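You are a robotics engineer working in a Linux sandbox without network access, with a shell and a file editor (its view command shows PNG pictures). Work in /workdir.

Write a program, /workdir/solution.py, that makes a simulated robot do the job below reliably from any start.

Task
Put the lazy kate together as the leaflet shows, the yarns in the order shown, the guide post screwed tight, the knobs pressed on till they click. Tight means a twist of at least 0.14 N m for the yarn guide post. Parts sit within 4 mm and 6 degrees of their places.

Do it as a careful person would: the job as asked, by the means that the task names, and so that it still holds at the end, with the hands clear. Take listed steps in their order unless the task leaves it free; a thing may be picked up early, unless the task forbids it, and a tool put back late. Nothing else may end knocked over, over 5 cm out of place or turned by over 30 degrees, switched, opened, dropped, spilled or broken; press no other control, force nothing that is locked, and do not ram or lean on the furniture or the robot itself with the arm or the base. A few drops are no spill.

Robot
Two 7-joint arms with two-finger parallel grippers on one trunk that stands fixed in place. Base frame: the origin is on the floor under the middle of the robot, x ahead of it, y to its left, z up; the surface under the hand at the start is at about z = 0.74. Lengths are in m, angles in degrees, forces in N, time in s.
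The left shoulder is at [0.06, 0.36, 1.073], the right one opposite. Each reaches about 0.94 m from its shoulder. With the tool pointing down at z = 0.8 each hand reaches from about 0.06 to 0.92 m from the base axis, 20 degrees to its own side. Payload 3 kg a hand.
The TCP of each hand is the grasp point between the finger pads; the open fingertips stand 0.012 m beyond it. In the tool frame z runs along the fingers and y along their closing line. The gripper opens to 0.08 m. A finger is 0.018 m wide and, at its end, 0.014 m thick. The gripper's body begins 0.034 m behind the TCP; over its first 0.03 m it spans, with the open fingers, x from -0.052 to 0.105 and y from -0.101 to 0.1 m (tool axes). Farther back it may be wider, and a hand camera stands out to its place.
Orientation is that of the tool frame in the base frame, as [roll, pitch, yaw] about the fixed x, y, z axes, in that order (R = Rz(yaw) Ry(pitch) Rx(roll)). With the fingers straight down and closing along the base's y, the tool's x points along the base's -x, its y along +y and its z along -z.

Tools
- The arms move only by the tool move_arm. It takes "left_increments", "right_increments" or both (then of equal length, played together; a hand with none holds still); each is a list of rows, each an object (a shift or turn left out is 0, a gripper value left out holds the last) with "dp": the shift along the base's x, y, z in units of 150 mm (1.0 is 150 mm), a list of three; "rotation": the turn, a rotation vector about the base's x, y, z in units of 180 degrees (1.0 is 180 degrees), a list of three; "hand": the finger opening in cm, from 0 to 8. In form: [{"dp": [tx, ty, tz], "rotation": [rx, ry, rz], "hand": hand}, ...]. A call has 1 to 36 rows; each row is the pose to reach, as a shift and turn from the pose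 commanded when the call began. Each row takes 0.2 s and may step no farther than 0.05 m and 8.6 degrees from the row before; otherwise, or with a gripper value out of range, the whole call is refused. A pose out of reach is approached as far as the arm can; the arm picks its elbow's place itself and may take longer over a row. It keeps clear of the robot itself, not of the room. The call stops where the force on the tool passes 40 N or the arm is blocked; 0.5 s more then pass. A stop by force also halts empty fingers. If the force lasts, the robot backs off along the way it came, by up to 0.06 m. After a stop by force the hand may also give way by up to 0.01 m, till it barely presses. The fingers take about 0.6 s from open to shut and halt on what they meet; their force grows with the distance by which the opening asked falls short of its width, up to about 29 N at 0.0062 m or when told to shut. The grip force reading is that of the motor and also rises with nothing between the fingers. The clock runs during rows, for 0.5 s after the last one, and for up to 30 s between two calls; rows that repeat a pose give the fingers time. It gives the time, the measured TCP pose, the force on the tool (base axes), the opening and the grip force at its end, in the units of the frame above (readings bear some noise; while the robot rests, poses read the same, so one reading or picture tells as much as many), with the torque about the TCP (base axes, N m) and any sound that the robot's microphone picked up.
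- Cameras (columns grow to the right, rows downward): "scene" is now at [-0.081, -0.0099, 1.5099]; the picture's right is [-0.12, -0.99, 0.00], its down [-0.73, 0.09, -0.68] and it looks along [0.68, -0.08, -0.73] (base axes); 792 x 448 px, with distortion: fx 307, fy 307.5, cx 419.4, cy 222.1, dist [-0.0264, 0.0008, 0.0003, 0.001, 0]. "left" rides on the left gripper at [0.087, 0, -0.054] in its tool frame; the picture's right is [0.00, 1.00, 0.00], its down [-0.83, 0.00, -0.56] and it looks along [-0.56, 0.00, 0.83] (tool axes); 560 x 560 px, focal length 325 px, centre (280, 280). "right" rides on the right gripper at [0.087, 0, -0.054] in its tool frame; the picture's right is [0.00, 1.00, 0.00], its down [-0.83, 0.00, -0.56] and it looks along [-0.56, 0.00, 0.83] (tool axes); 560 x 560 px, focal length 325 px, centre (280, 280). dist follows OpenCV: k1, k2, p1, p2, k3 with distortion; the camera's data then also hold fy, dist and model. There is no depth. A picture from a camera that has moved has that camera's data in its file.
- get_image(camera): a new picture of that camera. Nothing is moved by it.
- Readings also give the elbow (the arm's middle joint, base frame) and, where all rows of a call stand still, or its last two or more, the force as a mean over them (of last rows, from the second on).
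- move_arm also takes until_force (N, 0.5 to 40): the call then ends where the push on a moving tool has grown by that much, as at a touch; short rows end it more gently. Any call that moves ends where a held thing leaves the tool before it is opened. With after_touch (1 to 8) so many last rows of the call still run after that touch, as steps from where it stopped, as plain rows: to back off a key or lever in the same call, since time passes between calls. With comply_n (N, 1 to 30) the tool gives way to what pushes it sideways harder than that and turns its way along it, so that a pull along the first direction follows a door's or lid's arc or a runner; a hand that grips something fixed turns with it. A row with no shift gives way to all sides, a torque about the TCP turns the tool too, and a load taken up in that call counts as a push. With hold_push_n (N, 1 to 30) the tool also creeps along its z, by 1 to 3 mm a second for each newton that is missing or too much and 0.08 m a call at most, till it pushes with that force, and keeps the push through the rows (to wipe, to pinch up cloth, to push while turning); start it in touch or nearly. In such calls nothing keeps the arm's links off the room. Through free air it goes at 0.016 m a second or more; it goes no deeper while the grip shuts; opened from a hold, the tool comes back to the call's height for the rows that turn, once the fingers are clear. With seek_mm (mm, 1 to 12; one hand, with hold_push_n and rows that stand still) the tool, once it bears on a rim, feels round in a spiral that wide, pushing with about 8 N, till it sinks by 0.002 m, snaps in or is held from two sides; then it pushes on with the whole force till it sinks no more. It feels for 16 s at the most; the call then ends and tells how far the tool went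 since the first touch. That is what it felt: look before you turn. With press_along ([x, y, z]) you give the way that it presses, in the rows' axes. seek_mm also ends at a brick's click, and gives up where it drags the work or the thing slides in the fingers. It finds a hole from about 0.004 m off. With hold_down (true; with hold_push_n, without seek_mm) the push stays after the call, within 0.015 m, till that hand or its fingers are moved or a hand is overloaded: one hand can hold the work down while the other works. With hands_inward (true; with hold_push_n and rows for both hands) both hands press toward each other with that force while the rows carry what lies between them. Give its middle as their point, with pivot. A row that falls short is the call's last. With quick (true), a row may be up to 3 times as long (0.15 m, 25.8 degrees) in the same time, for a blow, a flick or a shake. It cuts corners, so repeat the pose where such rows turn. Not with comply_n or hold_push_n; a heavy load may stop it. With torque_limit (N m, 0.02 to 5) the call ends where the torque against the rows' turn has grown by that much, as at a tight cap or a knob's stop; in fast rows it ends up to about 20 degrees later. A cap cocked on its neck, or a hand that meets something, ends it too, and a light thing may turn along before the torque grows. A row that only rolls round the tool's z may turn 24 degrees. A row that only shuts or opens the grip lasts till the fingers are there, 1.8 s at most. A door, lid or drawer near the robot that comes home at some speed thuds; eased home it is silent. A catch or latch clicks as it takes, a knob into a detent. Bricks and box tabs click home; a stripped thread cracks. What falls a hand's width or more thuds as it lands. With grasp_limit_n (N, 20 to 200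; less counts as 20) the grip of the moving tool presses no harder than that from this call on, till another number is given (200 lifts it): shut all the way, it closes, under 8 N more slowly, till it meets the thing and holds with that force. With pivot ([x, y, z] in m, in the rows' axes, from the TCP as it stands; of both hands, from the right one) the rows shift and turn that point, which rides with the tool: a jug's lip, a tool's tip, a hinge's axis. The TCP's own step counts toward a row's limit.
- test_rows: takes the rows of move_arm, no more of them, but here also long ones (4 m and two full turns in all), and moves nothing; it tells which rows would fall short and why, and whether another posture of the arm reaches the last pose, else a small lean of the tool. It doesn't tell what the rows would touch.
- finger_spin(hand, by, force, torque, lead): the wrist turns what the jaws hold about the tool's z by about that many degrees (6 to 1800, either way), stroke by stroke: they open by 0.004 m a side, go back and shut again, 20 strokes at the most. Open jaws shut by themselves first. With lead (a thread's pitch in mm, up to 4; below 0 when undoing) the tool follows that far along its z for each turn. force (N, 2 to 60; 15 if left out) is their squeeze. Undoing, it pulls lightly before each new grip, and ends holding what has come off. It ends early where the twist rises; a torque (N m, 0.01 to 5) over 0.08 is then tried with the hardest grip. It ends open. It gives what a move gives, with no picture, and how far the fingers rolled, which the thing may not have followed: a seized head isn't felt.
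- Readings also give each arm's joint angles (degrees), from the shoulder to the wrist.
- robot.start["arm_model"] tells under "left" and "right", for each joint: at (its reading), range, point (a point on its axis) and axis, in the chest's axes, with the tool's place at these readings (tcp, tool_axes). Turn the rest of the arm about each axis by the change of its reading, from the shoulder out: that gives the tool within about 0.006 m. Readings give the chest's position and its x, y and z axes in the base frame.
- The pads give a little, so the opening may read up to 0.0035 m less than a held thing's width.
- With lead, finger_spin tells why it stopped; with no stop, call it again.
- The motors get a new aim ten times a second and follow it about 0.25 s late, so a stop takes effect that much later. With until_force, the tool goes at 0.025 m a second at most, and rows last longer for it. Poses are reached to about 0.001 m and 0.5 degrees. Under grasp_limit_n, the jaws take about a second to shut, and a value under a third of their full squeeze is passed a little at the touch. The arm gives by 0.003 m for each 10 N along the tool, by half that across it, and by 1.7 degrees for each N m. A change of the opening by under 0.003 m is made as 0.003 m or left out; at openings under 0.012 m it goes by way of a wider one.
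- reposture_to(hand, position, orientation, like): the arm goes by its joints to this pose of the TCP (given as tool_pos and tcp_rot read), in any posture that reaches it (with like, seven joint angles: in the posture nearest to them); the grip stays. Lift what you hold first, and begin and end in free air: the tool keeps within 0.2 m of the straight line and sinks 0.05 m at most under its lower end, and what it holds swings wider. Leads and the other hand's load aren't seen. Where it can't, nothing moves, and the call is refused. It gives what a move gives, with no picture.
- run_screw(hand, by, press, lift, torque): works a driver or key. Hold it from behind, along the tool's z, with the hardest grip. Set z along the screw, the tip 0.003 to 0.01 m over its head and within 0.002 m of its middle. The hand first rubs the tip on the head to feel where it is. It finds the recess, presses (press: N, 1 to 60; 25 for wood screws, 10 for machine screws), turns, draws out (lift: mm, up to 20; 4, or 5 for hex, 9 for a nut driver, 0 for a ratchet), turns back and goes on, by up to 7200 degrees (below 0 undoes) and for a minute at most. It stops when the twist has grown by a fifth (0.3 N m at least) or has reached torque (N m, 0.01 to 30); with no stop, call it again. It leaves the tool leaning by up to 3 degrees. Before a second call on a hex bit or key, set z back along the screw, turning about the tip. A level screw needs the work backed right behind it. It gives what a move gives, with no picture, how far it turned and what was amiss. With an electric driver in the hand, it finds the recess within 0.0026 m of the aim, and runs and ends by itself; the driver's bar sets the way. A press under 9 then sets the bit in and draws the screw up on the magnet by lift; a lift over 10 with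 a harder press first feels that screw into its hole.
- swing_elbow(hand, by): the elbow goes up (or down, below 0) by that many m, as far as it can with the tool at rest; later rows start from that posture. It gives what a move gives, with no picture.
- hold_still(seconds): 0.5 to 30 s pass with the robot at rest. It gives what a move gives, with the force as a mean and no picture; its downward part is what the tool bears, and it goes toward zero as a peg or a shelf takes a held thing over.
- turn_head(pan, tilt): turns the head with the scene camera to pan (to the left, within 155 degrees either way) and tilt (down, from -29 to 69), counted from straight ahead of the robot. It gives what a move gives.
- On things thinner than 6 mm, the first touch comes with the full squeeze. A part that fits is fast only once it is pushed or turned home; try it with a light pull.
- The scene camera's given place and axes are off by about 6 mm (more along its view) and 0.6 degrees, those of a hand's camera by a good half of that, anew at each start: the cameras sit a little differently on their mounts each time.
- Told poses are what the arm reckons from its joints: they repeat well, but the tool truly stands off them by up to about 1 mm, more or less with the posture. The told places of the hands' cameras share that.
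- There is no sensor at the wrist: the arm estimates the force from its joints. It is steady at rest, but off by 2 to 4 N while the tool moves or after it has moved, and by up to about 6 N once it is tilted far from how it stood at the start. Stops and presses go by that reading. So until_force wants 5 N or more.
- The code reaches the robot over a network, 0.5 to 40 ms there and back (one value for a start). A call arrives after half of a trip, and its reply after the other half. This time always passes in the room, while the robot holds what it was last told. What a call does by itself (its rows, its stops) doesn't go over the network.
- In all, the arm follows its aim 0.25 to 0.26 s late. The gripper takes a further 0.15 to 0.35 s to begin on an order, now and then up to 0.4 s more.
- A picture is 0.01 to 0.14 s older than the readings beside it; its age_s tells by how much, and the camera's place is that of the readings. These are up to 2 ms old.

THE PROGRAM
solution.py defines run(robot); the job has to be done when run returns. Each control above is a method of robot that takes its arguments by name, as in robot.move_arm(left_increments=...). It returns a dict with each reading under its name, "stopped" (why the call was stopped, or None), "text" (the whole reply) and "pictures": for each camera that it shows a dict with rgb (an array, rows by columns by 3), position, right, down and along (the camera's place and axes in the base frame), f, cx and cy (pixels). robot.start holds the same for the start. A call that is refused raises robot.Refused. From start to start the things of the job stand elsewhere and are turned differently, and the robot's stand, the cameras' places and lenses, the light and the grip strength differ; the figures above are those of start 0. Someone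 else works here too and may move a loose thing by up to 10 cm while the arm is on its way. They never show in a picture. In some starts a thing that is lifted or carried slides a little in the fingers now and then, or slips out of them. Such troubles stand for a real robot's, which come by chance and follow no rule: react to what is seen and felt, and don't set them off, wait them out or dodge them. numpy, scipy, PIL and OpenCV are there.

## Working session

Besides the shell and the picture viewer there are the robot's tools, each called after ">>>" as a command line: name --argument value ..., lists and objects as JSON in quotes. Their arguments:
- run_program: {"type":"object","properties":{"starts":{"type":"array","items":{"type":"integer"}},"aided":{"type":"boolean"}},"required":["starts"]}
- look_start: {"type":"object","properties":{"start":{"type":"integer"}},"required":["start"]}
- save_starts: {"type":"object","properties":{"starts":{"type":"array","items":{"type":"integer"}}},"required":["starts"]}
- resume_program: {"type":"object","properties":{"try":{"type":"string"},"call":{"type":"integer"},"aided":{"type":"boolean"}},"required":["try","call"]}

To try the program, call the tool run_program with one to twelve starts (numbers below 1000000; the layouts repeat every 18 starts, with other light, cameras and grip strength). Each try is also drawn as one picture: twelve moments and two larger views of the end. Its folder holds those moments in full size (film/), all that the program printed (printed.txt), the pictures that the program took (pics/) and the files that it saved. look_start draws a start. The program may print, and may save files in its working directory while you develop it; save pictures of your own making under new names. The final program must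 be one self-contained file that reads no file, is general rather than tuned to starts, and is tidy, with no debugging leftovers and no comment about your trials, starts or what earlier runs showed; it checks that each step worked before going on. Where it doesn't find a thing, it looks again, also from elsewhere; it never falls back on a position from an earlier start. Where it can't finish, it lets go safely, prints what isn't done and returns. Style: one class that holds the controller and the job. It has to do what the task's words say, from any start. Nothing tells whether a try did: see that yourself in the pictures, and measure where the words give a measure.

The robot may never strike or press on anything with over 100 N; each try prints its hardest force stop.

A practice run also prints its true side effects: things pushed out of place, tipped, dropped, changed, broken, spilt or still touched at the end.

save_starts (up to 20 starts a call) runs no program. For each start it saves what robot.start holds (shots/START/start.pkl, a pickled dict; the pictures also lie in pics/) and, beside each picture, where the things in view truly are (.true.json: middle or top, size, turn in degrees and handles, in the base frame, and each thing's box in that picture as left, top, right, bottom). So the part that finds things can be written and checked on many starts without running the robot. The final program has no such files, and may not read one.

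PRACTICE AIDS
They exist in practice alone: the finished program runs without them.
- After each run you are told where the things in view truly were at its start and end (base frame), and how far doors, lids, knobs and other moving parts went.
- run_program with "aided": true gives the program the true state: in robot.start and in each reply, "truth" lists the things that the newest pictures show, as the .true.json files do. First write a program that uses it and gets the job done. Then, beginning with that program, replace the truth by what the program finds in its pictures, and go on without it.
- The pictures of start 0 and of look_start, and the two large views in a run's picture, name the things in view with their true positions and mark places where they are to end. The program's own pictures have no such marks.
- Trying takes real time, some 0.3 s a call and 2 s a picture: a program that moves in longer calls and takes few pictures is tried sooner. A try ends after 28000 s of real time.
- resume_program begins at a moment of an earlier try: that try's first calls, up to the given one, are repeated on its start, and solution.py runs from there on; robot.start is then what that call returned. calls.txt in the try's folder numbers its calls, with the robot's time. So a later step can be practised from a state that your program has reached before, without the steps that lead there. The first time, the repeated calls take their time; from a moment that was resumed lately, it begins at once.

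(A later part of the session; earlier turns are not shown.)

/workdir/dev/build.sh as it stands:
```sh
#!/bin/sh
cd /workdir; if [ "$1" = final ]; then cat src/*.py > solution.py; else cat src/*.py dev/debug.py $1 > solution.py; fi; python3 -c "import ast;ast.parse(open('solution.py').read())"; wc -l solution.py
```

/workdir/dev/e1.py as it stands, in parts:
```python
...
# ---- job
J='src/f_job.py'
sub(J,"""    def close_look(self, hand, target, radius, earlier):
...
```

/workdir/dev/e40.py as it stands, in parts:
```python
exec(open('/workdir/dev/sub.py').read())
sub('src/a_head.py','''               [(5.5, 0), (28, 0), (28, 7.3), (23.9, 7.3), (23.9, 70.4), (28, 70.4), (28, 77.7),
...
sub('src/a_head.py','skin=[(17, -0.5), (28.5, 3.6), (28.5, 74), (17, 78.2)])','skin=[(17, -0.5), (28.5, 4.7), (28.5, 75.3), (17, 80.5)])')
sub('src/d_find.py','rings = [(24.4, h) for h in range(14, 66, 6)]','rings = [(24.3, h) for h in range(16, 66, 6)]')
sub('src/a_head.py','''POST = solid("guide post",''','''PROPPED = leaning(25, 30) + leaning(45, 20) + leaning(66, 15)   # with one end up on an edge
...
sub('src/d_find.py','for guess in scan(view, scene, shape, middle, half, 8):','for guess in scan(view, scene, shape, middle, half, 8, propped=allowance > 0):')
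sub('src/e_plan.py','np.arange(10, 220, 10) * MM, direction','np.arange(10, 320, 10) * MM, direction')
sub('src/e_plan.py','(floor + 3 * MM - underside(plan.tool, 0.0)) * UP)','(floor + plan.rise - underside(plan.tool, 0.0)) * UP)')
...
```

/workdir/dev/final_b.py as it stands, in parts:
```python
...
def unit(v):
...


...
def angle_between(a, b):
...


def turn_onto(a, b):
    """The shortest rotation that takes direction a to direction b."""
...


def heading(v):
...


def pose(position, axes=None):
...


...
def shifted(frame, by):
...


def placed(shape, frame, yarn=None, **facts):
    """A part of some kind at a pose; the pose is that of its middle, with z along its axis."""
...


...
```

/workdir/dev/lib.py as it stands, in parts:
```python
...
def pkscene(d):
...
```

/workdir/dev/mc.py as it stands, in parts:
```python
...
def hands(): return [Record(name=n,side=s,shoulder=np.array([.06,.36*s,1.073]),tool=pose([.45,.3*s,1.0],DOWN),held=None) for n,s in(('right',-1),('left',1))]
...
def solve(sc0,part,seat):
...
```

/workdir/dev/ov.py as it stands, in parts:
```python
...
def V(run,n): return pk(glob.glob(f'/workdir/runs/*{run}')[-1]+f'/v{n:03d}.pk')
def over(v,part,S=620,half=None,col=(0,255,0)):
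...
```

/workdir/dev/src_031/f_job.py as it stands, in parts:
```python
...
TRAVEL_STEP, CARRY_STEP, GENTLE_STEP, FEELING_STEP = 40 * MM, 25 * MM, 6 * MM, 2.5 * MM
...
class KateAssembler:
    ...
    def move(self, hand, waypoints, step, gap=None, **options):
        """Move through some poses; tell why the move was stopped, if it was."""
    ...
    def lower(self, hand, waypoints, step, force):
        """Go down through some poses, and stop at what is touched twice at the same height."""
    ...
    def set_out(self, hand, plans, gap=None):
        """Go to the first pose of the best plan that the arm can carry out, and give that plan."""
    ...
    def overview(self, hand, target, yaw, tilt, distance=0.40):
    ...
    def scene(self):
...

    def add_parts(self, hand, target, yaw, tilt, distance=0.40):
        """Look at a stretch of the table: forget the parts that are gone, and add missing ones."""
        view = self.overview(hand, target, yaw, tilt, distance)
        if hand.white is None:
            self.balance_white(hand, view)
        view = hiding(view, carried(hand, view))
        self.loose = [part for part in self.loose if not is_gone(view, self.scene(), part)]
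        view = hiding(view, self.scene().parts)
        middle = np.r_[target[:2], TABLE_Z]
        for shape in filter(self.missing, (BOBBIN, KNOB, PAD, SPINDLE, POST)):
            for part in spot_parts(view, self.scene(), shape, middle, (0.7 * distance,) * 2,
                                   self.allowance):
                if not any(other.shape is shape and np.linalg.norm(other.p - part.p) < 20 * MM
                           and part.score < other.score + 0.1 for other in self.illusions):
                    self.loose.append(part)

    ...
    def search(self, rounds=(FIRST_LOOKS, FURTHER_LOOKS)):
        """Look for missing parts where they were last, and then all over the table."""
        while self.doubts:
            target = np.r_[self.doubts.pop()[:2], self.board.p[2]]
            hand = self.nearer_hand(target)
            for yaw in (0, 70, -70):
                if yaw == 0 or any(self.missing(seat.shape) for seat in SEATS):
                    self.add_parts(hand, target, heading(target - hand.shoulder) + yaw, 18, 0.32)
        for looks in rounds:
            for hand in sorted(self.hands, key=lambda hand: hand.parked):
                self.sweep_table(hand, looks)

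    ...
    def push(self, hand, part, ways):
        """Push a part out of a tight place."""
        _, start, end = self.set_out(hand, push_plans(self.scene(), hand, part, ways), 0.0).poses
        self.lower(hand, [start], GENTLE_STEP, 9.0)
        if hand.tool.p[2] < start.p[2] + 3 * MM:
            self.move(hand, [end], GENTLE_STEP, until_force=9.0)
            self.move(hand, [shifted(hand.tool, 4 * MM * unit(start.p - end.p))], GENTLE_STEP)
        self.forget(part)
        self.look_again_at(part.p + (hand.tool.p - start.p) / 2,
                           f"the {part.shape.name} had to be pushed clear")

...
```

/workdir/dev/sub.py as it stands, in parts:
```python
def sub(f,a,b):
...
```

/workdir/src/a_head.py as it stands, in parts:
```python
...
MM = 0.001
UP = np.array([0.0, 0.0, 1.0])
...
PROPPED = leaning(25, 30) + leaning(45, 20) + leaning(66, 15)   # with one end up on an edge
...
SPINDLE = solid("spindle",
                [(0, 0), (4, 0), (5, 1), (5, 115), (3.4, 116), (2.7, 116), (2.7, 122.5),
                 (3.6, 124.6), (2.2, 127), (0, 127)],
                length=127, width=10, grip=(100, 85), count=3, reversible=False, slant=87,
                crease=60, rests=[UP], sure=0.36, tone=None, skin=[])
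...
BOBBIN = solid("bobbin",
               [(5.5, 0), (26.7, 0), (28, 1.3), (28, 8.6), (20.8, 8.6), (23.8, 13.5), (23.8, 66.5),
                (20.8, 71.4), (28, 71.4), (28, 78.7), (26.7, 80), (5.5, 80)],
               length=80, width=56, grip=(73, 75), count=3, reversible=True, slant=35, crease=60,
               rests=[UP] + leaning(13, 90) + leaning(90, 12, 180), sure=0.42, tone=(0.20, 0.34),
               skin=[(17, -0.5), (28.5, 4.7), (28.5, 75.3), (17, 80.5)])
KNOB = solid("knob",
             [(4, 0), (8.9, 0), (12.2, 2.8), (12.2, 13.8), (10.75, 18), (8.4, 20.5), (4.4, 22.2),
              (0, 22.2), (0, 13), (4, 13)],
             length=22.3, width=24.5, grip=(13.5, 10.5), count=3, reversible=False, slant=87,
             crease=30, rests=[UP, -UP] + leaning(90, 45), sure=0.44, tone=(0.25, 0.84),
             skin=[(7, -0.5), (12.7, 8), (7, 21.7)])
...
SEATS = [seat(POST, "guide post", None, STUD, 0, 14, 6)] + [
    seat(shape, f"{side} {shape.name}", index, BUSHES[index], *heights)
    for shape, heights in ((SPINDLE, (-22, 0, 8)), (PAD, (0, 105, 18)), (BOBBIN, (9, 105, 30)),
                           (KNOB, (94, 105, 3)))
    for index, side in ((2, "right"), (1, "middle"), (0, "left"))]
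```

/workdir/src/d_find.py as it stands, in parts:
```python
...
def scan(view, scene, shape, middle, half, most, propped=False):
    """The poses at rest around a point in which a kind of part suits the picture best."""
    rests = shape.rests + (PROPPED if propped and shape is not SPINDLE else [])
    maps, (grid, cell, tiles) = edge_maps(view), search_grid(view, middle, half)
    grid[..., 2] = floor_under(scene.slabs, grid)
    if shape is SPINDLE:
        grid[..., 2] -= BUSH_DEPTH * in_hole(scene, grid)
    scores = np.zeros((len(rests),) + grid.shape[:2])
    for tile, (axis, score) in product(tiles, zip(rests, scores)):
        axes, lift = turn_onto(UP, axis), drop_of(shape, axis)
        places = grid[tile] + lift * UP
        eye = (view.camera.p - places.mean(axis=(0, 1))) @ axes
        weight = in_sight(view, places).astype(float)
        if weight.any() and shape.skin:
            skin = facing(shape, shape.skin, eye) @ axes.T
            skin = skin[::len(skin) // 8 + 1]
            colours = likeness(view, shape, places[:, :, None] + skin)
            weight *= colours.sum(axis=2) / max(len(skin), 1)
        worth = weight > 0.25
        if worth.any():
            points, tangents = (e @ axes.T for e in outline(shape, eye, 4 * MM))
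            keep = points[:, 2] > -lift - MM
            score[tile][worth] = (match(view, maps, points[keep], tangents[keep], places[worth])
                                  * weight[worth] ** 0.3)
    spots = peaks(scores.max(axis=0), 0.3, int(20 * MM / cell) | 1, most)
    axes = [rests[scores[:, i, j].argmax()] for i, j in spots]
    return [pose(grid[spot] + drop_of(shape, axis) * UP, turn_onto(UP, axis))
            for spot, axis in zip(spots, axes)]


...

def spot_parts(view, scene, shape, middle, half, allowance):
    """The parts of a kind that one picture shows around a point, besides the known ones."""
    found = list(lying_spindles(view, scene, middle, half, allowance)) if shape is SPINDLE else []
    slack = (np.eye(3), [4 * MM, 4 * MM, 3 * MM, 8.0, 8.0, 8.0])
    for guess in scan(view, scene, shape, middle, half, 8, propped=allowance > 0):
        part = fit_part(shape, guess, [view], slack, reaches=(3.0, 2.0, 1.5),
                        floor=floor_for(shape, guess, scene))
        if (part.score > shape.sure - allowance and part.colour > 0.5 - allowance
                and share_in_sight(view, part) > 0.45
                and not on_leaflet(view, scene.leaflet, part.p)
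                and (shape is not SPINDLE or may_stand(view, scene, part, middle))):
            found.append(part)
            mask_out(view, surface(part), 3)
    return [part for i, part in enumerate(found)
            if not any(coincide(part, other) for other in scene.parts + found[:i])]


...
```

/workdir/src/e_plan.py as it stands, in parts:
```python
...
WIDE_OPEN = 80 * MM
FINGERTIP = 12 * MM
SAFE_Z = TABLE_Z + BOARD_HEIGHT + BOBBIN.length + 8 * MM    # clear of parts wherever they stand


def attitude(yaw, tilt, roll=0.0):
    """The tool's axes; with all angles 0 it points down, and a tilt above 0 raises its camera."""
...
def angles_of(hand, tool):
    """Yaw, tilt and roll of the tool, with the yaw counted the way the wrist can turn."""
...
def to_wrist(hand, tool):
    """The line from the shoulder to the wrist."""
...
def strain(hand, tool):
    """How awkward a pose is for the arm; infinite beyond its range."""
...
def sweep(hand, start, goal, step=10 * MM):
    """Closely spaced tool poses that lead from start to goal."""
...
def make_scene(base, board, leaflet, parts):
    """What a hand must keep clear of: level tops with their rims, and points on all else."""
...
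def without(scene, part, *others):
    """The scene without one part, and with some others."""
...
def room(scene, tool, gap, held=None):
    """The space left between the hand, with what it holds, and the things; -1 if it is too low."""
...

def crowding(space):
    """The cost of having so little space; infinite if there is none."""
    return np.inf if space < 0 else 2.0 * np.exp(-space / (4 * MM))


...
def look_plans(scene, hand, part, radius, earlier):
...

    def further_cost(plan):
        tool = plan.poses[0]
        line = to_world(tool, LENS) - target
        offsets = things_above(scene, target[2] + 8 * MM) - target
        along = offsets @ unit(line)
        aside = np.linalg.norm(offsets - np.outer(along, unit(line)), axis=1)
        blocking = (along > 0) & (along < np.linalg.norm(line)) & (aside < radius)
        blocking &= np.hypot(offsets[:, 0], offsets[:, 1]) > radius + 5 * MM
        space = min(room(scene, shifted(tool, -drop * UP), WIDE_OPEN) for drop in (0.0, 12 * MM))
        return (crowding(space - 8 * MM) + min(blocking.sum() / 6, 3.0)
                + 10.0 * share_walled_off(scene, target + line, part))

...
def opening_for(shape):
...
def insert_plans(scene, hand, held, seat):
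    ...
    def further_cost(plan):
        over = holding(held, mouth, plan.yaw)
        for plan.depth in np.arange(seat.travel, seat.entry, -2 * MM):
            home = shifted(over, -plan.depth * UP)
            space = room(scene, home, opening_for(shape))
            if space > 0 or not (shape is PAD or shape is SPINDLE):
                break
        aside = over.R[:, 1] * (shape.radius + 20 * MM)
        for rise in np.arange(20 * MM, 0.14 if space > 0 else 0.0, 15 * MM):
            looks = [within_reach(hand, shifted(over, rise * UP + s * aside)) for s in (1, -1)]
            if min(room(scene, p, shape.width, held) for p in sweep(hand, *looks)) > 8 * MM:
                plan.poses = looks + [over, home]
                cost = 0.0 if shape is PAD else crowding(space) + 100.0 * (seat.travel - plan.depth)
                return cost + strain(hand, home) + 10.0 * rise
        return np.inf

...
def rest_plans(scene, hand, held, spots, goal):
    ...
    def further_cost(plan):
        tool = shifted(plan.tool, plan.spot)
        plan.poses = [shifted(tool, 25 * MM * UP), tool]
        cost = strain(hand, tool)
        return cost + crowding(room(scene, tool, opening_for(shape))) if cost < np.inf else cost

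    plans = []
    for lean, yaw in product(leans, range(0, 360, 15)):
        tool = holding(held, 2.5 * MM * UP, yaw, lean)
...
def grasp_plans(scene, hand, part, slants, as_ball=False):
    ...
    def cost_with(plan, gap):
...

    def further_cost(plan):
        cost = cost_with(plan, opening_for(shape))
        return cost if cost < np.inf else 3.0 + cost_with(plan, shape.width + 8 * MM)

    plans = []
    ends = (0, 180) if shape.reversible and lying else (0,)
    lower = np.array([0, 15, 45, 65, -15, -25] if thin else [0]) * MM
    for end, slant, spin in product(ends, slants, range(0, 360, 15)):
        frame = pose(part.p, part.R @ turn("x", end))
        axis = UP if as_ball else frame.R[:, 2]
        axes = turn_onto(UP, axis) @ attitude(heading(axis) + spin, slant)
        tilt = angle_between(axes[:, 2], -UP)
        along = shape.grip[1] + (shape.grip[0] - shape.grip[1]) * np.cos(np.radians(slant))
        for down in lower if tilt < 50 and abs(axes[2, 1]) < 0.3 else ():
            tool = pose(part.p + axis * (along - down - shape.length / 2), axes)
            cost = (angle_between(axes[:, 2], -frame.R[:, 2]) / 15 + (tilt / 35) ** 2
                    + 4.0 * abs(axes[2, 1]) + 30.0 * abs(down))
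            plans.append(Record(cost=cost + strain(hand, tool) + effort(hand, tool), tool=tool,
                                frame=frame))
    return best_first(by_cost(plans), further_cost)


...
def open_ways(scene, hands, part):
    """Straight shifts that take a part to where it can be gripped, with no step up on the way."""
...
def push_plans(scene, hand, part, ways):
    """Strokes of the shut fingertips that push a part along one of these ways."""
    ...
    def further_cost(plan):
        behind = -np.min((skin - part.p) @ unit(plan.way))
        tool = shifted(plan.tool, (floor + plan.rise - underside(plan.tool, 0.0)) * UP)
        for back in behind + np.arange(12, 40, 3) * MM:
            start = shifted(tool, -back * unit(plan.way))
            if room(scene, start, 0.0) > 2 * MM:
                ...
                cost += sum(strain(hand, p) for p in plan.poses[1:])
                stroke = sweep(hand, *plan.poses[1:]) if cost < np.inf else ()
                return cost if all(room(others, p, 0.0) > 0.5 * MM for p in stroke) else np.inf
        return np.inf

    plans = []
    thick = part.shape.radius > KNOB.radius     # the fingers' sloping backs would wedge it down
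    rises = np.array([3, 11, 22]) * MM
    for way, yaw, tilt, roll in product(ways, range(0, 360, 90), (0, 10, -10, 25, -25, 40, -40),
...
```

View /workdir/runs/038_start210/film.png

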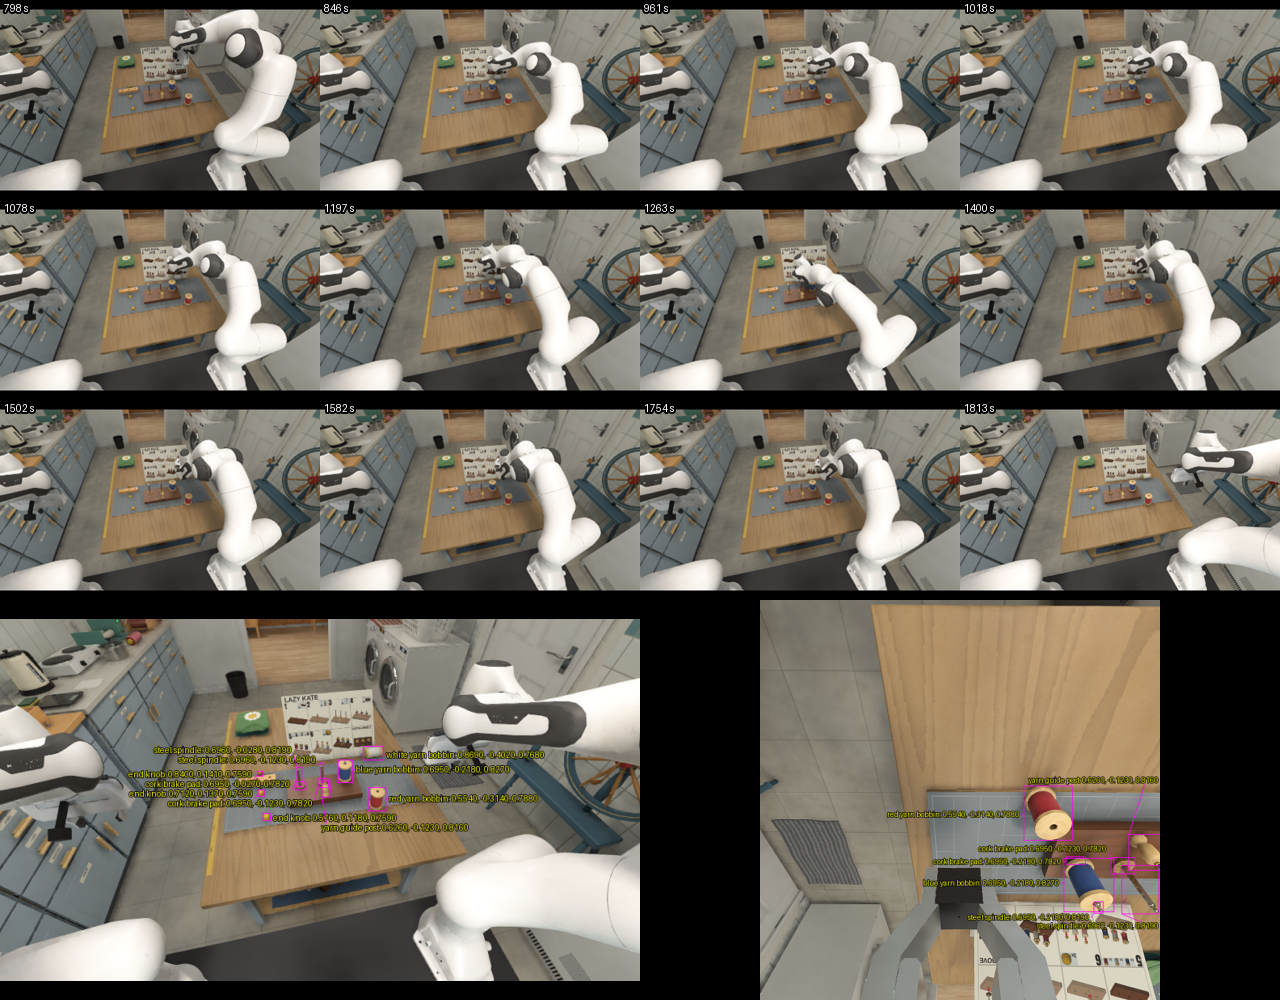

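```bash
cd /workdir && cat > dev/e41.py <<'E'
exec(open('/workdir/dev/sub.py').read())
sub('src/e_plan.py','''def crowding(space):''','''def wrist_is_clear(scene, hand, tool):
    """Whether the forearm's end, which stands off from the tool's axis, keeps clear of things."""
    line = to_wrist(hand, tool)
    hinge = unit(np.cross(line, tool.R[:, 2]))
    middles = hand.shoulder + line + 70 * MM * np.array([0 * hinge, hinge, -hinge, -unit(line)])
    high = scene.points[scene.points[:, 2] > middles[:, 2].min() - WRIST_RADIUS]
    return bool((np.linalg.norm(high[:, None] - middles, axis=2) > WRIST_RADIUS).all())


def crowding(space):''')
sub('src/e_plan.py','''FINGERTIP = 12 * MM
''','''FINGERTIP = 12 * MM
WRIST_RADIUS = 58 * MM
''')
sub('src/e_plan.py','''    def further_cost(plan):
        cost = cost_with(plan, opening_for(shape))
''','''    def further_cost(plan):
        if not wrist_is_clear(scene, hand, plan.tool):
            return np.inf
        cost = cost_with(plan, opening_for(shape))
''')
sub('src/e_plan.py','''        cost = strain(hand, tool)
        return cost + crowding(room(scene, tool, opening_for(shape))) if cost < np.inf else cost
''','''        cost = strain(hand, tool)
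        if cost == np.inf or not wrist_is_clear(scene, hand, tool):
            return np.inf
        return cost + crowding(room(scene, tool, opening_for(shape)))
''')
sub('src/e_plan.py','''        aside = over.R[:, 1] * (shape.radius + 20 * MM)
        for rise in np.arange(20 * MM, 0.14 if space > 0 else 0.0, 15 * MM):
''','''        if space <= 0 or not wrist_is_clear(scene, hand, home):
            return np.inf
        aside = over.R[:, 1] * (shape.radius + 20 * MM)
        for rise in np.arange(20 * MM, 0.14, 15 * MM):
''')
sub('src/e_plan.py','''                stroke = sweep(hand, *plan.poses[1:]) if cost < np.inf else ()
                return cost if all(room(others, p, 0.0) > 0.5 * MM for p in stroke) else np.inf
''','''                stroke = sweep(hand, *plan.poses[1:]) if cost < np.inf else ()
                clear = all(wrist_is_clear(others, hand, p) and room(others, p, 0.0) > 0.5 * MM
                            for p in stroke)
                return cost if clear else np.inf
''')
sub('src/f_job.py','''        _, start, end = self.set_out(hand, push_plans(self.scene(), hand, part, ways), 0.0).poses
        self.lower(hand, [start], GENTLE_STEP, 9.0)
        if hand.tool.p[2] < start.p[2] + 3 * MM:
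            self.move(hand, [end], GENTLE_STEP, until_force=9.0)
            self.move(hand, [shifted(hand.tool, 4 * MM * unit(start.p - end.p))], GENTLE_STEP)
''','''        over, start, end = self.set_out(hand, push_plans(self.scene(), hand, part, ways), 0.0).poses
        self.lower(hand, [start], GENTLE_STEP, 9.0)
        if hand.tool.p[2] > start.p[2] + 3 * MM:
            self.dead_ends.append(over)
        else:
            self.move(hand, [end], GENTLE_STEP, until_force=9.0)
            self.move(hand, [shifted(hand.tool, 4 * MM * unit(start.p - end.p))], GENTLE_STEP)
''')
E
python3 dev/e41.py; grep -v "^ *$" runs/038_start210/printed.txt | sed 's/yNone //; s/, /,/g' | grep -v "yarn 1\|spot\|refit" | cut -c1-170 | sed -n '/1207/,$p' | head -24; cat > dev/t26.py <<'E'
exec(open('/workdir/dev/mc.py').read().split("if __name__")[0]); exec(open('/workdir/dev/ov.py').read().split('\n',1)[1])
v=V('038_start210',3); sc=pkscene(v.d); H=hands(); part=[p for p in sc.parts if p.shape is BOBBIN and abs(p.R[2,2])<.5][0]
tool=pose([.8585,-.236,.769],attitude(0,-10,-22)); print('clear',wrist_is_clear(sc,H[0],tool),H[0].shoulder+to_wrist(H[0],tool))
for dz in (0,.005,.01,.015,.02,.03): print(dz,wrist_is_clear(sc,H[0],shifted(tool,dz*UP)))
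t0=time.time(); W=list(open_ways(sc,H,part)); print(np.round(W,3),time.time()-t0)
for p in islice(push_plans(sc,H[0],part,W),4): print(round(p.cost,1),p.poses[1].p.round(3),angles_of(H[0],p.poses[1]).round(),p.way.round(3))
print(time.time()-t0)
E
python3 dev/t26.py
```

```text
858:the bobbin had to be pushed clear; 1207:the right arm didn't get there: None; 1265:the bobbin had to be pushed clear; 1324:the right arm didn't get there: None; 1387:
clock 1812.9 pics 48 real 1940
clear False [ 0.74213677 -0.18746694  0.95527169]
0 False
0.005 False
0.01 True
0.015 True
0.02 True
0.03 True
[[ 0.    -0.11  -0.   ]
 [ 0.029 -0.106 -0.   ]] 7.5780253410339355
12.0 [ 0.862 -0.237  0.78 ] [  0. -10. -22.] [ 0.   -0.11 -0.  ]
13.1 [ 0.858 -0.237  0.78 ] [  0. -10. -22.] [ 0.   -0.11 -0.  ]
24.710146188735962
```

```bash
cd /workdir && sed -i 's/^WRIST_RADIUS = 58/WRIST_RADIUS = 60/' src/e_plan.py && dev/build.sh dev/c4.py
```

```text
2340 solution.py
```

>>> resume_program --try "031_start210" --call 464 --aided true

```text
start 210: the program ran to its end; ended at 1730 s after 232 calls; force stops 0; side effects: none; picture: runs/039_start210/film.png
truly, at the start (base frame, m): steel spindle middle [0.785, 0.095, 0.814], turned -90.0 degrees; cork brake pad middle [0.599, 0.246, 0.752], turned -93.0 degrees; red yarn bobbin middle [0.554, -0.314, 0.788], turned 119.0 degrees; steel spindle middle [0.785, 0.15, 0.814], turned -90.0 degrees; cork brake pad middle [0.857, 0.243, 0.751], turned -146.0 degrees; white yarn bobbin middle [0.767, -0.497, 0.788], turned 103.0 degrees; steel spindle middle [0.785, 0.205, 0.814], turned -90.0 degrees; cork brake pad middle [0.746, 0.275, 0.752], turned -41.0 degrees; blue yarn bobbin middle [0.687, -0.461, 0.788],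 turned -66.0 degrees; end knob middle [0.712, 0.137, 0.759], turned 22.0 degrees; end knob middle [0.576, 0.118, 0.759], turned 54.0 degrees; end knob middle [0.84, 0.141, 0.759], turned -112.0 degrees; yarn guide post middle [0.599, -0.444, 0.761], turned -126.0 degrees; kate base middle [0.675, -0.12, 0.77], turned -90.0 degrees; grey work board middle [0.695, -0.12, 0.757], turned -90.0 degrees
truly, at the end (base frame, m): cork brake pad middle [0.697, -0.215, 0.782], turned -97.0 degrees; red yarn bobbin middle [0.554, -0.314, 0.788], turned 119.0 degrees; steel spindle middle [0.696, -0.12, 0.819], turned -73.0 degrees; cork brake pad middle [0.696, -0.025, 0.782], turned -96.0 degrees; white yarn bobbin middle [0.873, -0.118, 0.767], turned -5.0 degrees; steel spindle middle [0.696, -0.025, 0.819], turned -105.0 degrees; cork brake pad middle [0.696, -0.12, 0.782], turned 4.0 degrees; blue yarn bobbin middle [0.697, -0.215, 0.827], turned -67.0 degrees; end knob middle [0.712, 0.137, 0.759], turned 22.0 degrees; end knob middle [0.576, 0.118, 0.759], turned 54.0 degrees; end knob middle [0.84, 0.141, 0.759], turned -112.0 degrees; yarn guide post middle [0.627, -0.12, 0.816], turned -91.0 degrees
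                                                                                                                                                                                                                                                                                                                                                                                                                                                                                                                                                                                                                                                                                                                                                                                                                                                                                                                                                                                                                                                                                                                                                                                                                                                                                                                                                                                                                                                                                                                                                                                                                                                                                                                                                                                                                                                                                                                                                                                                                                                                                                                                                                                                                                                                                                                                                                                                                      
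869:the bobbin had to be pushed clear; 884:the middle bobbin can't be got at; 1692:Giving up: too many setbacks; 1730:Not done: middle bobbin
clock 1729.9 pics 60 real 1541
```

```bash
cd /workdir && grep -v "^ *$" runs/039_start210/printed.txt | sed 's/yNone //; s/, /,/g' | cut -c1-170 | sed -n '9,22p'; cat > dev/t26.py <<'E'
exec(open('/workdir/dev/mc.py').read().split("if __name__")[0]); exec(open('/workdir/dev/ov.py').read().split('\n',1)[1])
v=V('039_start210',3); sc=pkscene(v.d); H=hands(); part=[p for p in sc.parts if p.shape is BOBBIN and abs(p.R[2,2])<.5][0]
part=placed(BOBBIN,pose([0.8596,-0.306,0.7724],turn_onto(UP,unit(np.array([-.18,-.98,.05]))))); sc=make_scene(sc.base,sc.board,sc.leaflet,[p for p in sc.parts if abs(p.R[2,2])>.5]+[part])
t0=time.time(); W=list(open_ways(sc,H,part)); print(np.round(W,3),time.time()-t0,sc.leaflet.p)
for h in H:
  for p in islice(push_plans(sc,h,part,W),4): print(h.name,round(p.cost,1),p.poses[1].p.round(3),angles_of(h,p.poses[1]).round(),p.way.round(3))
E
python3 dev/t26.py
```

```text
[804|1]   spot bobbin [0.8619,-0.3055,0.7703] ax[0.18,0.98,-0.05] s0.61/0.91 err[2.9,0.5,-2.7] T93
[816|3]   refit 2 bobbin [0.8596,-0.3058,0.7725] ax[-0.18,-0.98,0.05] s0.52/0.96 err[0.6,0.2,-0.5] T93 lead 1.44
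[816|3]   yarn 1
[856|3]   lower: left [-0.5,0.1,-0.2] F [1.0,-0.4,1.0] att [0.0,-10.0,22.0] right el25
[859|3]   lower: left [-0.4,0.3,-0.3] F [1.7,-2.1,1.0] att [0.0,-10.0,22.0] right el26
Setback: the bobbin had to be pushed clear
[873|3]   TRUTH moved white yarn bobbin [0.873,-0.118,0.767] T 90 yaw -5.0
[873|3]   TRUTH moved lazy kate leaflet [0.986,-0.21,0.873] T 0 yaw -93.0
[873|4]   spot bobbin [0.8742,-0.1171,0.7662] ax[0.09,1.0,-0.0] s0.59/0.78 err[1.2,0.9,-0.8] T90
[884|6]   refit 2 bobbin [0.8739,-0.1175,0.7668] ax[-0.09,-1.0,0.0] s0.44/0.89 err[0.9,0.5,-0.2] T90 lead 0.33
[884|6]   yarn 1
Setback: the middle bobbin can't be got at
[929|9]   refit 2 bobbin [0.8738,-0.1176,0.7669] ax[-0.09,-1.0,0.0] s0.44/0.88 err[0.8,0.4,-0.1] T90 lead 1.44
[929|9]   yarn 1
[[-0.     0.2    0.   ]
 [ 0.    -0.11  -0.   ]
 [ 0.029 -0.106 -0.   ]] 5.802806377410889 [ 0.9608459 -0.2097085  0.8749411]
right 13.3 [ 0.86  -0.374  0.769] [  0. -10.  22.] [-0.   0.2  0. ]
right 14.4 [ 0.856 -0.374  0.769] [  0. -10.  22.] [-0.   0.2  0. ]
right 14.5 [ 0.86  -0.377  0.78 ] [  0. -10.  22.] [-0.   0.2  0. ]
right 15.5 [ 0.856 -0.374  0.78 ] [  0. -10.  22.] [-0.   0.2  0. ]
```

```bash
cd /workdir && cat > dev/e42.py <<'E'
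exec(open('/workdir/dev/sub.py').read())
sub('src/e_plan.py','rises = np.array([3, 11, 22]) * MM','rises = np.array([3, 11, 19, 26]) * MM')
sub('src/e_plan.py','''    for end, slant, spin in product(ends, slants, range(0, 360, 15)):''','''    for end, slant, spin in product(ends, slants, np.arange(0, 360, 7.5 if lying else 15)):''')
sub('src/e_plan.py','''        for down in lower if tilt < 50 and abs(axes[2, 1]) < 0.3 else ():''','''        for down in lower if tilt < 50 and roll < (0.52 if lying else 0.3) else ():''')
sub('src/e_plan.py','''        tilt = angle_between(axes[:, 2], -UP)
''','''        tilt, roll = angle_between(axes[:, 2], -UP), abs(axes[2, 1])
''')
sub('src/e_plan.py','''                    + 4.0 * abs(axes[2, 1]) + 30.0 * abs(down))''','''                    + 4.0 * roll + 10.0 * max(roll - 0.3, 0.0) + 30.0 * abs(down))''')
E
python3 dev/e42.py; cat >> dev/t26.py <<'E'
print(solve(without(sc,part),part,SEATS[8]))
p2=placed(BOBBIN,pose([0.8739,-0.1175,0.768],turn_onto(UP,unit(np.array([-.09,-1,0])))));print(solve(without(sc,part),p2,SEATS[8]))
E
(python3 dev/t26.py > /tmp/m2.txt 2>&1; python3 dev/mg.py knob leaf,far 6 >> /tmp/m2.txt) & timeout 550 python3 dev/mg.py post,bobbin leaf,far 6; wait; cat /tmp/m2.txt
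```

```text
post leaf F0(x0.68,y0.13) P F2(x0.68,y0.04) F3(x0.68,y-0.16) P P 22s
post far P P P P P P 9s
[[-0.     0.2    0.   ]
 [ 0.    -0.03  -0.   ]
 [ 0.008 -0.029 -0.   ]] 9.221338510513306 [ 0.9608459 -0.2097085  0.8749411]
right 9.8 [ 0.859 -0.241  0.784] [  0. -10. -22.] [ 0.   -0.03 -0.  ]
right 9.9 [ 0.845 -0.236  0.776] [ 15.  -0. -22.] [ 0.008 -0.029 -0.   ]
right 10.7 [ 0.845 -0.236  0.783] [ 15.  -0. -22.] [ 0.008 -0.029 -0.   ]
right 10.9 [ 0.855 -0.241  0.784] [  0. -10. -22.] [ 0.   -0.03 -0.  ]
['72>0', 'D0(2)']
['FAIL']
knob leaf g F1(x0.62,y-0.03) g g F4(x0.68,y-0.05) F5(x0.68,y-0.05) 25s
knob far g P g g F4(x0.68,y-0.03) F5(x0.68,y-0.03) 27s
```

```bash
cd /workdir && dev/build.sh dev/c4.py; grep -n " 102[0-9]\." runs/036_start225/calls.txt | tr '\n' ';'
```

```text
2340 solution.py
563:563 1020.3 s move_arm;564:564 1021.3 s move_arm;565:565 1022.8 s hold_still;566:566 1023.9 s move_arm;567:567 1025.2 s move_arm;568:568 1026.5 s move_arm;569:569 1026.6 s test_rows;570:570 1027.9 s move_arm;571:571 1027.9 s get_image;
```

>>> resume_program --try "031_start210" --call 464 --aided true

```text
start 210: the program ran to its end; ended at 904 s after 62 calls; force stops 0; side effects: none; picture: runs/040_start210/film.png
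truly, at the start (base frame, m): steel spindle middle [0.785, 0.095, 0.814], turned -90.0 degrees; cork brake pad middle [0.599, 0.246, 0.752], turned -93.0 degrees; red yarn bobbin middle [0.554, -0.314, 0.788], turned 119.0 degrees; steel spindle middle [0.785, 0.15, 0.814], turned -90.0 degrees; cork brake pad middle [0.857, 0.243, 0.751], turned -146.0 degrees; white yarn bobbin middle [0.767, -0.497, 0.788], turned 103.0 degrees; steel spindle middle [0.785, 0.205, 0.814], turned -90.0 degrees; cork brake pad middle [0.746, 0.275, 0.752], turned -41.0 degrees; blue yarn bobbin middle [0.687, -0.461, 0.788], turned -66.0 degrees; end knob middle [0.712, 0.137, 0.759], turned 22.0 degrees; end knob middle [0.576, 0.118, 0.759], turned 54.0 degrees; end knob middle [0.84, 0.141, 0.759], turned -112.0 degrees; yarn guide post middle [0.599, -0.444, 0.761], turned -126.0 degrees; kate base middle [0.675, -0.12, 0.77], turned -90.0 degrees; grey work board middle [0.695, -0.12, 0.757], turned -90.0 degrees
truly, at the end (base frame, m): cork brake pad middle [0.697, -0.215, 0.782], turned -97.0 degrees; red yarn bobbin middle [0.554, -0.314, 0.788], turned 119.0 degrees; steel spindle middle [0.696, -0.12, 0.819], turned -73.0 degrees; cork brake pad middle [0.696, -0.025, 0.782], turned -96.0 degrees; white yarn bobbin middle [0.697, -0.12, 0.827], turned -8.0 degrees; steel spindle middle [0.696, -0.025, 0.819], turned -105.0 degrees; cork brake pad middle [0.697, -0.119, 0.782], turned 4.0 degrees; blue yarn bobbin middle [0.697, -0.215, 0.827], turned -67.0 degrees; end knob middle [0.712, 0.137, 0.759], turned 22.0 degrees; end knob middle [0.576, 0.118, 0.759], turned 54.0 degrees; end knob middle [0.84, 0.141, 0.759], turned -112.0 degrees; yarn guide post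 middle [0.627, -0.12, 0.816], turned -91.0 degrees
                                                                                                                                                                                                                                                                                                                                                                                                                                                                                                                                                                                                                                                                                                                                                                                                                                                                                                                                                                                                                                                                                                                                                                                                                                                                                                                                                                                                                                                                                                                                                                                                                                                                                                                                                                                                                                                                                                                                                                                                                                                                                                                                                                                                                                                                                                                                                                                                                                            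                                                                                          
904:The lazy kate is assembled.
clock 904.3 pics 12 real 136
```

```bash
cd /workdir && cat > dev/e43.py <<'E'
exec(open('/workdir/dev/sub.py').read())
sub('src/d_find.py','rests = shape.rests + (PROPPED if propped and shape is not SPINDLE else [])','rests = shape.rests + (PROPPED if propped and shape.radius > KNOB.radius else [])')
sub('src/d_find.py','def spot_parts(view, scene, shape, middle, half, allowance):','def spot_parts(view, scene, shape, middle, half, allowance, propped):')
sub('src/d_find.py','propped=allowance > 0):','propped):')
sub('src/f_job.py','def add_parts(self, hand, target, yaw, tilt, distance=0.40):','def add_parts(self, hand, target, yaw, tilt, closely=False):')
sub('src/f_job.py','''        view = self.overview(hand, target, yaw, tilt, distance)
        if hand.white is None:''','''        distance = 0.32 if closely else 0.40
        view = self.overview(hand, target, yaw, tilt, distance)
        if hand.white is None:''')
sub('src/f_job.py','''                                   self.allowance):''','''                                   self.allowance, propped=closely or self.allowance > 0):''')
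sub('src/f_job.py','''                    self.add_parts(hand, target, heading(target - hand.shoulder) + yaw, 18, 0.32)''','''                    self.add_parts(hand, target, heading(target - hand.shoulder) + yaw, 18,
                                   closely=True)''')
E
python3 dev/e43.py; sed -i 's/wrapg(.spot_parts.,lambda r,\*a:/wrapg("spot_parts",lambda r,*a,**k:/' dev/debug.py; grep -n spot_parts dev/debug.py; python3 dev/mkres.py 036_start225 126 8 9 && dev/build.sh dev/c4.py
```

```text
62:    wrapg("spot_parts",lambda r,*a,**k:[log('  spot',ds(p)) for p in r])
2342 solution.py
```

>>> resume_program --try "036_start225" --call 568 --aided true

```text
start 225: the program ran to its end; ended at 1184 s after 84 calls; force stops 0; side effects: none; picture: runs/041_start225/film.png
truly, at the start (base frame, m): steel spindle middle [0.685, 0.195, 0.814], turned -90.0 degrees; cork brake pad middle [0.503, 0.244, 0.752], turned -47.0 degrees; red yarn bobbin middle [0.459, -0.112, 0.788], turned 176.0 degrees; steel spindle middle [0.685, 0.25, 0.814], turned -90.0 degrees; cork brake pad middle [0.748, 0.209, 0.752], turned -166.0 degrees; white yarn bobbin middle [0.451, -0.216, 0.788], turned 72.0 degrees; steel spindle middle [0.685, 0.305, 0.814], turned -90.0 degrees; cork brake pad middle [0.641, 0.345, 0.752], turned -113.0 degrees; blue yarn bobbin middle [0.722, -0.258, 0.788], turned 32.0 degrees; end knob middle [0.453, 0.402, 0.752], turned 1.0 degrees; end knob middle [0.419, 0.021, 0.752], turned -92.0 degrees; end knob middle [0.454, 0.155, 0.759], turned 123.0 degrees; yarn guide post middle [0.516, -0.323, 0.761], turned -51.0 degrees; kate base middle [0.575, -0.02, 0.77], turned -90.0 degrees; grey work board middle [0.595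, -0.02, 0.757], turned -90.0 degrees; lazy kate leaflet middle [0.879, -0.042, 0.873], turned -90.0 degrees
truly, at the end (base frame, m): steel spindle middle [0.597, -0.116, 0.819], turned -92.0 degrees; cork brake pad middle [0.597, -0.021, 0.782], turned -13.0 degrees; red yarn bobbin middle [0.459, -0.112, 0.788], turned 176.0 degrees; steel spindle middle [0.597, -0.021, 0.82], turned -88.0 degrees; cork brake pad middle [0.597, -0.116, 0.782], turned -166.0 degrees; white yarn bobbin middle [0.597, -0.022, 0.827], turned -7.0 degrees; steel spindle middle [0.597, 0.074, 0.819], turned -89.0 degrees; cork brake pad middle [0.598, 0.074, 0.782], turned -90.0 degrees; blue yarn bobbin middle [0.596, -0.115, 0.827], turned 153.0 degrees; end knob middle [0.453, 0.402, 0.752], turned 1.0 degrees; end knob middle [0.419, 0.021, 0.752], turned -92.0 degrees; end knob middle [0.454, 0.155, 0.759], turned 123.0 degrees; yarn guide post middle [0.527, -0.02, 0.816], turned 107.0 degrees
                                                                                                                                                                                                                                                                                                                                                                                                                                                                                                                                                                                                                                                                                                                                                                                                                                                                                                                                                                                                                                                                                                                                                                                                                                                                                                                                                                                                                                                    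                                                                                                                                                                                                                                                                                                                                                                                                                                                                                                                                                                                                                                                                                                                                                                                                                                                                                                                                                                                                                                                                                
1184:The lazy kate is assembled.
clock 1183.9 pics 16 real 195
```

```bash
cd /workdir; for s in 217 220 225 226 222; do echo "== $s"; sed -n '1,/guide post is in/p' runs/036_start$s/printed.txt | tac | sed -n '1,/PICKED guide/p' | tac | grep "held\|lower\|post truth\|rolled\|exam\|seek" | sed 's/yNone //; s/, /,/g; s/\[.fingers//' | cut -c1-135 | grep -v "exam" ; done
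```

```text
== 217
[219|38]   lower: left [-0.2,-0.1,-0.2] F [0.8,0.3,-2.6] att [98.0,0.0,-0.0] right el8
[221|40]   held s0.43 [0.2,-0.6,17.5] d [-0.1,-1.0,0.7] slant -0.9 (was -0.1) roll -0.1 err[0.4,1.2,-0.6] T0 TRUE[1.2,-0.1,6.9] T0
[228|40]   lower: left [-0.5,0.9,3.6] F [-0.2,-0.1,-2.0] att [98.0,-1.0,-0.0] right el10
[242|42]   lower: left [0.3,-0.1,-0.1] F [1.4,0.0,-1.3] att [78.0,-0.0,0.0] right el8
[306|42]    !  rolled: 1080.0'] [0.5766,-0.0207,0.8227] F [1.9,-0.1,-2.5] gap 0.0393
[351|42]    !  rolled: 364.0','stopped: the twist at the wrist rose to the torque asked for'] [0.5768,-0.0201,0.8223] F [0.0,1.1,-1.3] 
[354|42]   post truth [([0.577,-0.02,0.82],-75.0)]
[358|44]   post truth [([0.576,-0.02,0.816],-100.0)]
== 220
[236|40]   lower: left [0.1,0.4,0.3] F [0.5,-0.2,-1.1] att [90.0,0.0,-1.0] right el3
[237|42]   held s0.50 [-0.0,1.0,16.3] d [0.5,-0.2,0.2] slant -0.0 (was -0.0) roll -0.6 err[-0.8,-0.1,0.3] T0 TRUE[-0.1,0.1,6.6] T0
[244|42]   lower: left [-0.5,0.7,3.8] F [0.7,0.2,1.8] att [90.0,0.0,-1.0] right el2
[259|44]   lower: left [-0.3,-0.1,-0.2] F [1.7,0.2,0.5] att [85.0,-0.0,-0.0] right el2
[324|44]    !  rolled: 1080.0'] [0.5266,0.0292,0.8246] F [0.7,-0.5,-0.7] gap 0.04
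[378|44]    !  rolled: 364.0','stopped: the twist at the wrist rose to the torque asked for'] [0.5266,0.0294,0.8244] F [-0.9,-0.9,-0.4]
[381|44]   post truth [([0.527,0.03,0.82],104.0)]
[386|46]   post truth [([0.527,0.029,0.816],104.0)]
== 225
[266|39]   lower: left [-0.1,0.2,-0.2] F [-0.1,0.2,-1.5] att [105.0,0.0,1.0] right el14
[267|41]   held s0.55 [-0.1,-1.1,16.1] d [0.6,-1.4,-0.0] slant -0.3 (was -0.2) roll 0.8 err[0.7,2.2,-0.7] T0 TRUE[1.8,0.2,5.4] T0
[274|41]   lower: left [-0.7,0.5,3.8] F [0.9,-0.7,-0.4] att [105.0,-0.0,1.0] right el17
[287|43]   lower: left [-0.1,0.0,0.7] F [0.0,-0.1,-1.3] att [81.0,-0.0,-0.0] right el14
[354|43]    !  rolled: 1080.0'] [0.5272,-0.0202,0.8247] F [-0.1,-0.3,-0.2] gap 0.0389
[390|43]    !  rolled: 312.0','stopped: the twist at the wrist rose to the torque asked for'] [0.5272,-0.0203,0.8241] F [0.5,-1.1,-0.5]
[393|43]   post truth [([0.527,-0.02,0.82],105.0)]
[399|45]   post truth [([0.527,-0.02,0.816],107.0)]
== 226
[194|33]   lower: left [-0.2,0.1,0.3] F [-0.4,-2.3,0.9] att [102.0,0.0,0.0] right el13
[196|35]   held s0.58 [2.1,-0.2,15.5] d [1.0,0.7,0.4] slant -0.3 (was -0.3) roll 0.5 err[0.0,-0.7,0.2] T0 TRUE[1.4,-0.3,5.8] T0
[205|35]   lower: left [-0.2,0.1,4.0] F [0.9,-1.2,-0.8] att [102.0,-0.0,0.0] right el19
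[228|37]   lower: left [0.7,0.2,-0.2] F [0.5,-0.4,0.3] att [72.0,0.0,-0.0] right el4
[293|37]    !  rolled: 1080.0'] [0.5267,-0.1205,0.8253] F [1.9,-2.0,1.5] gap 0.0399
[329|37]    !  rolled: 312.0','stopped: the twist at the wrist rose to the torque asked for'] [0.5272,-0.1209,0.8246] F [1.6,-1.2,0.6] 
[331|37]   post truth [([0.527,-0.12,0.82],102.0)]
[338|39]   post truth [([0.527,-0.12,0.816],102.0)]
== 222
[190|33]   lower: left [0.1,-0.9,0.3] F [-0.4,-1.2,-0.4] att [103.0,-0.0,0.0] right el8
[192|35]   held s0.54 [0.6,-0.2,16.8] d [0.8,0.5,0.4] slant -0.8 (was -0.1) roll 0.0 err[0.6,-0.4,-1.0] T0 TRUE[-0.1,0.3,5.9] T0
[200|35]   lower: left [0.0,0.7,5.0] F [-0.2,-0.9,-0.9] att [104.0,-1.0,0.0] right el9
[214|37]   lower: left [0.6,0.2,0.2] F [-2.0,-0.7,-1.4] att [81.0,-0.0,0.0] right el8
[279|37]    !  rolled: 1080.0'] [0.5273,-0.0205,0.8247] F [-0.1,-1.3,-1.8] gap 0.0398
[324|37]    !  rolled: 364.0','stopped: the twist at the wrist rose to the torque asked for'] [0.5273,-0.0204,0.825] F [-0.8,-0.7,-0.9]
[327|37]   post truth [([0.527,-0.02,0.82],103.0)]
[332|39]   post truth [([0.527,-0.021,0.816],92.0)]
```

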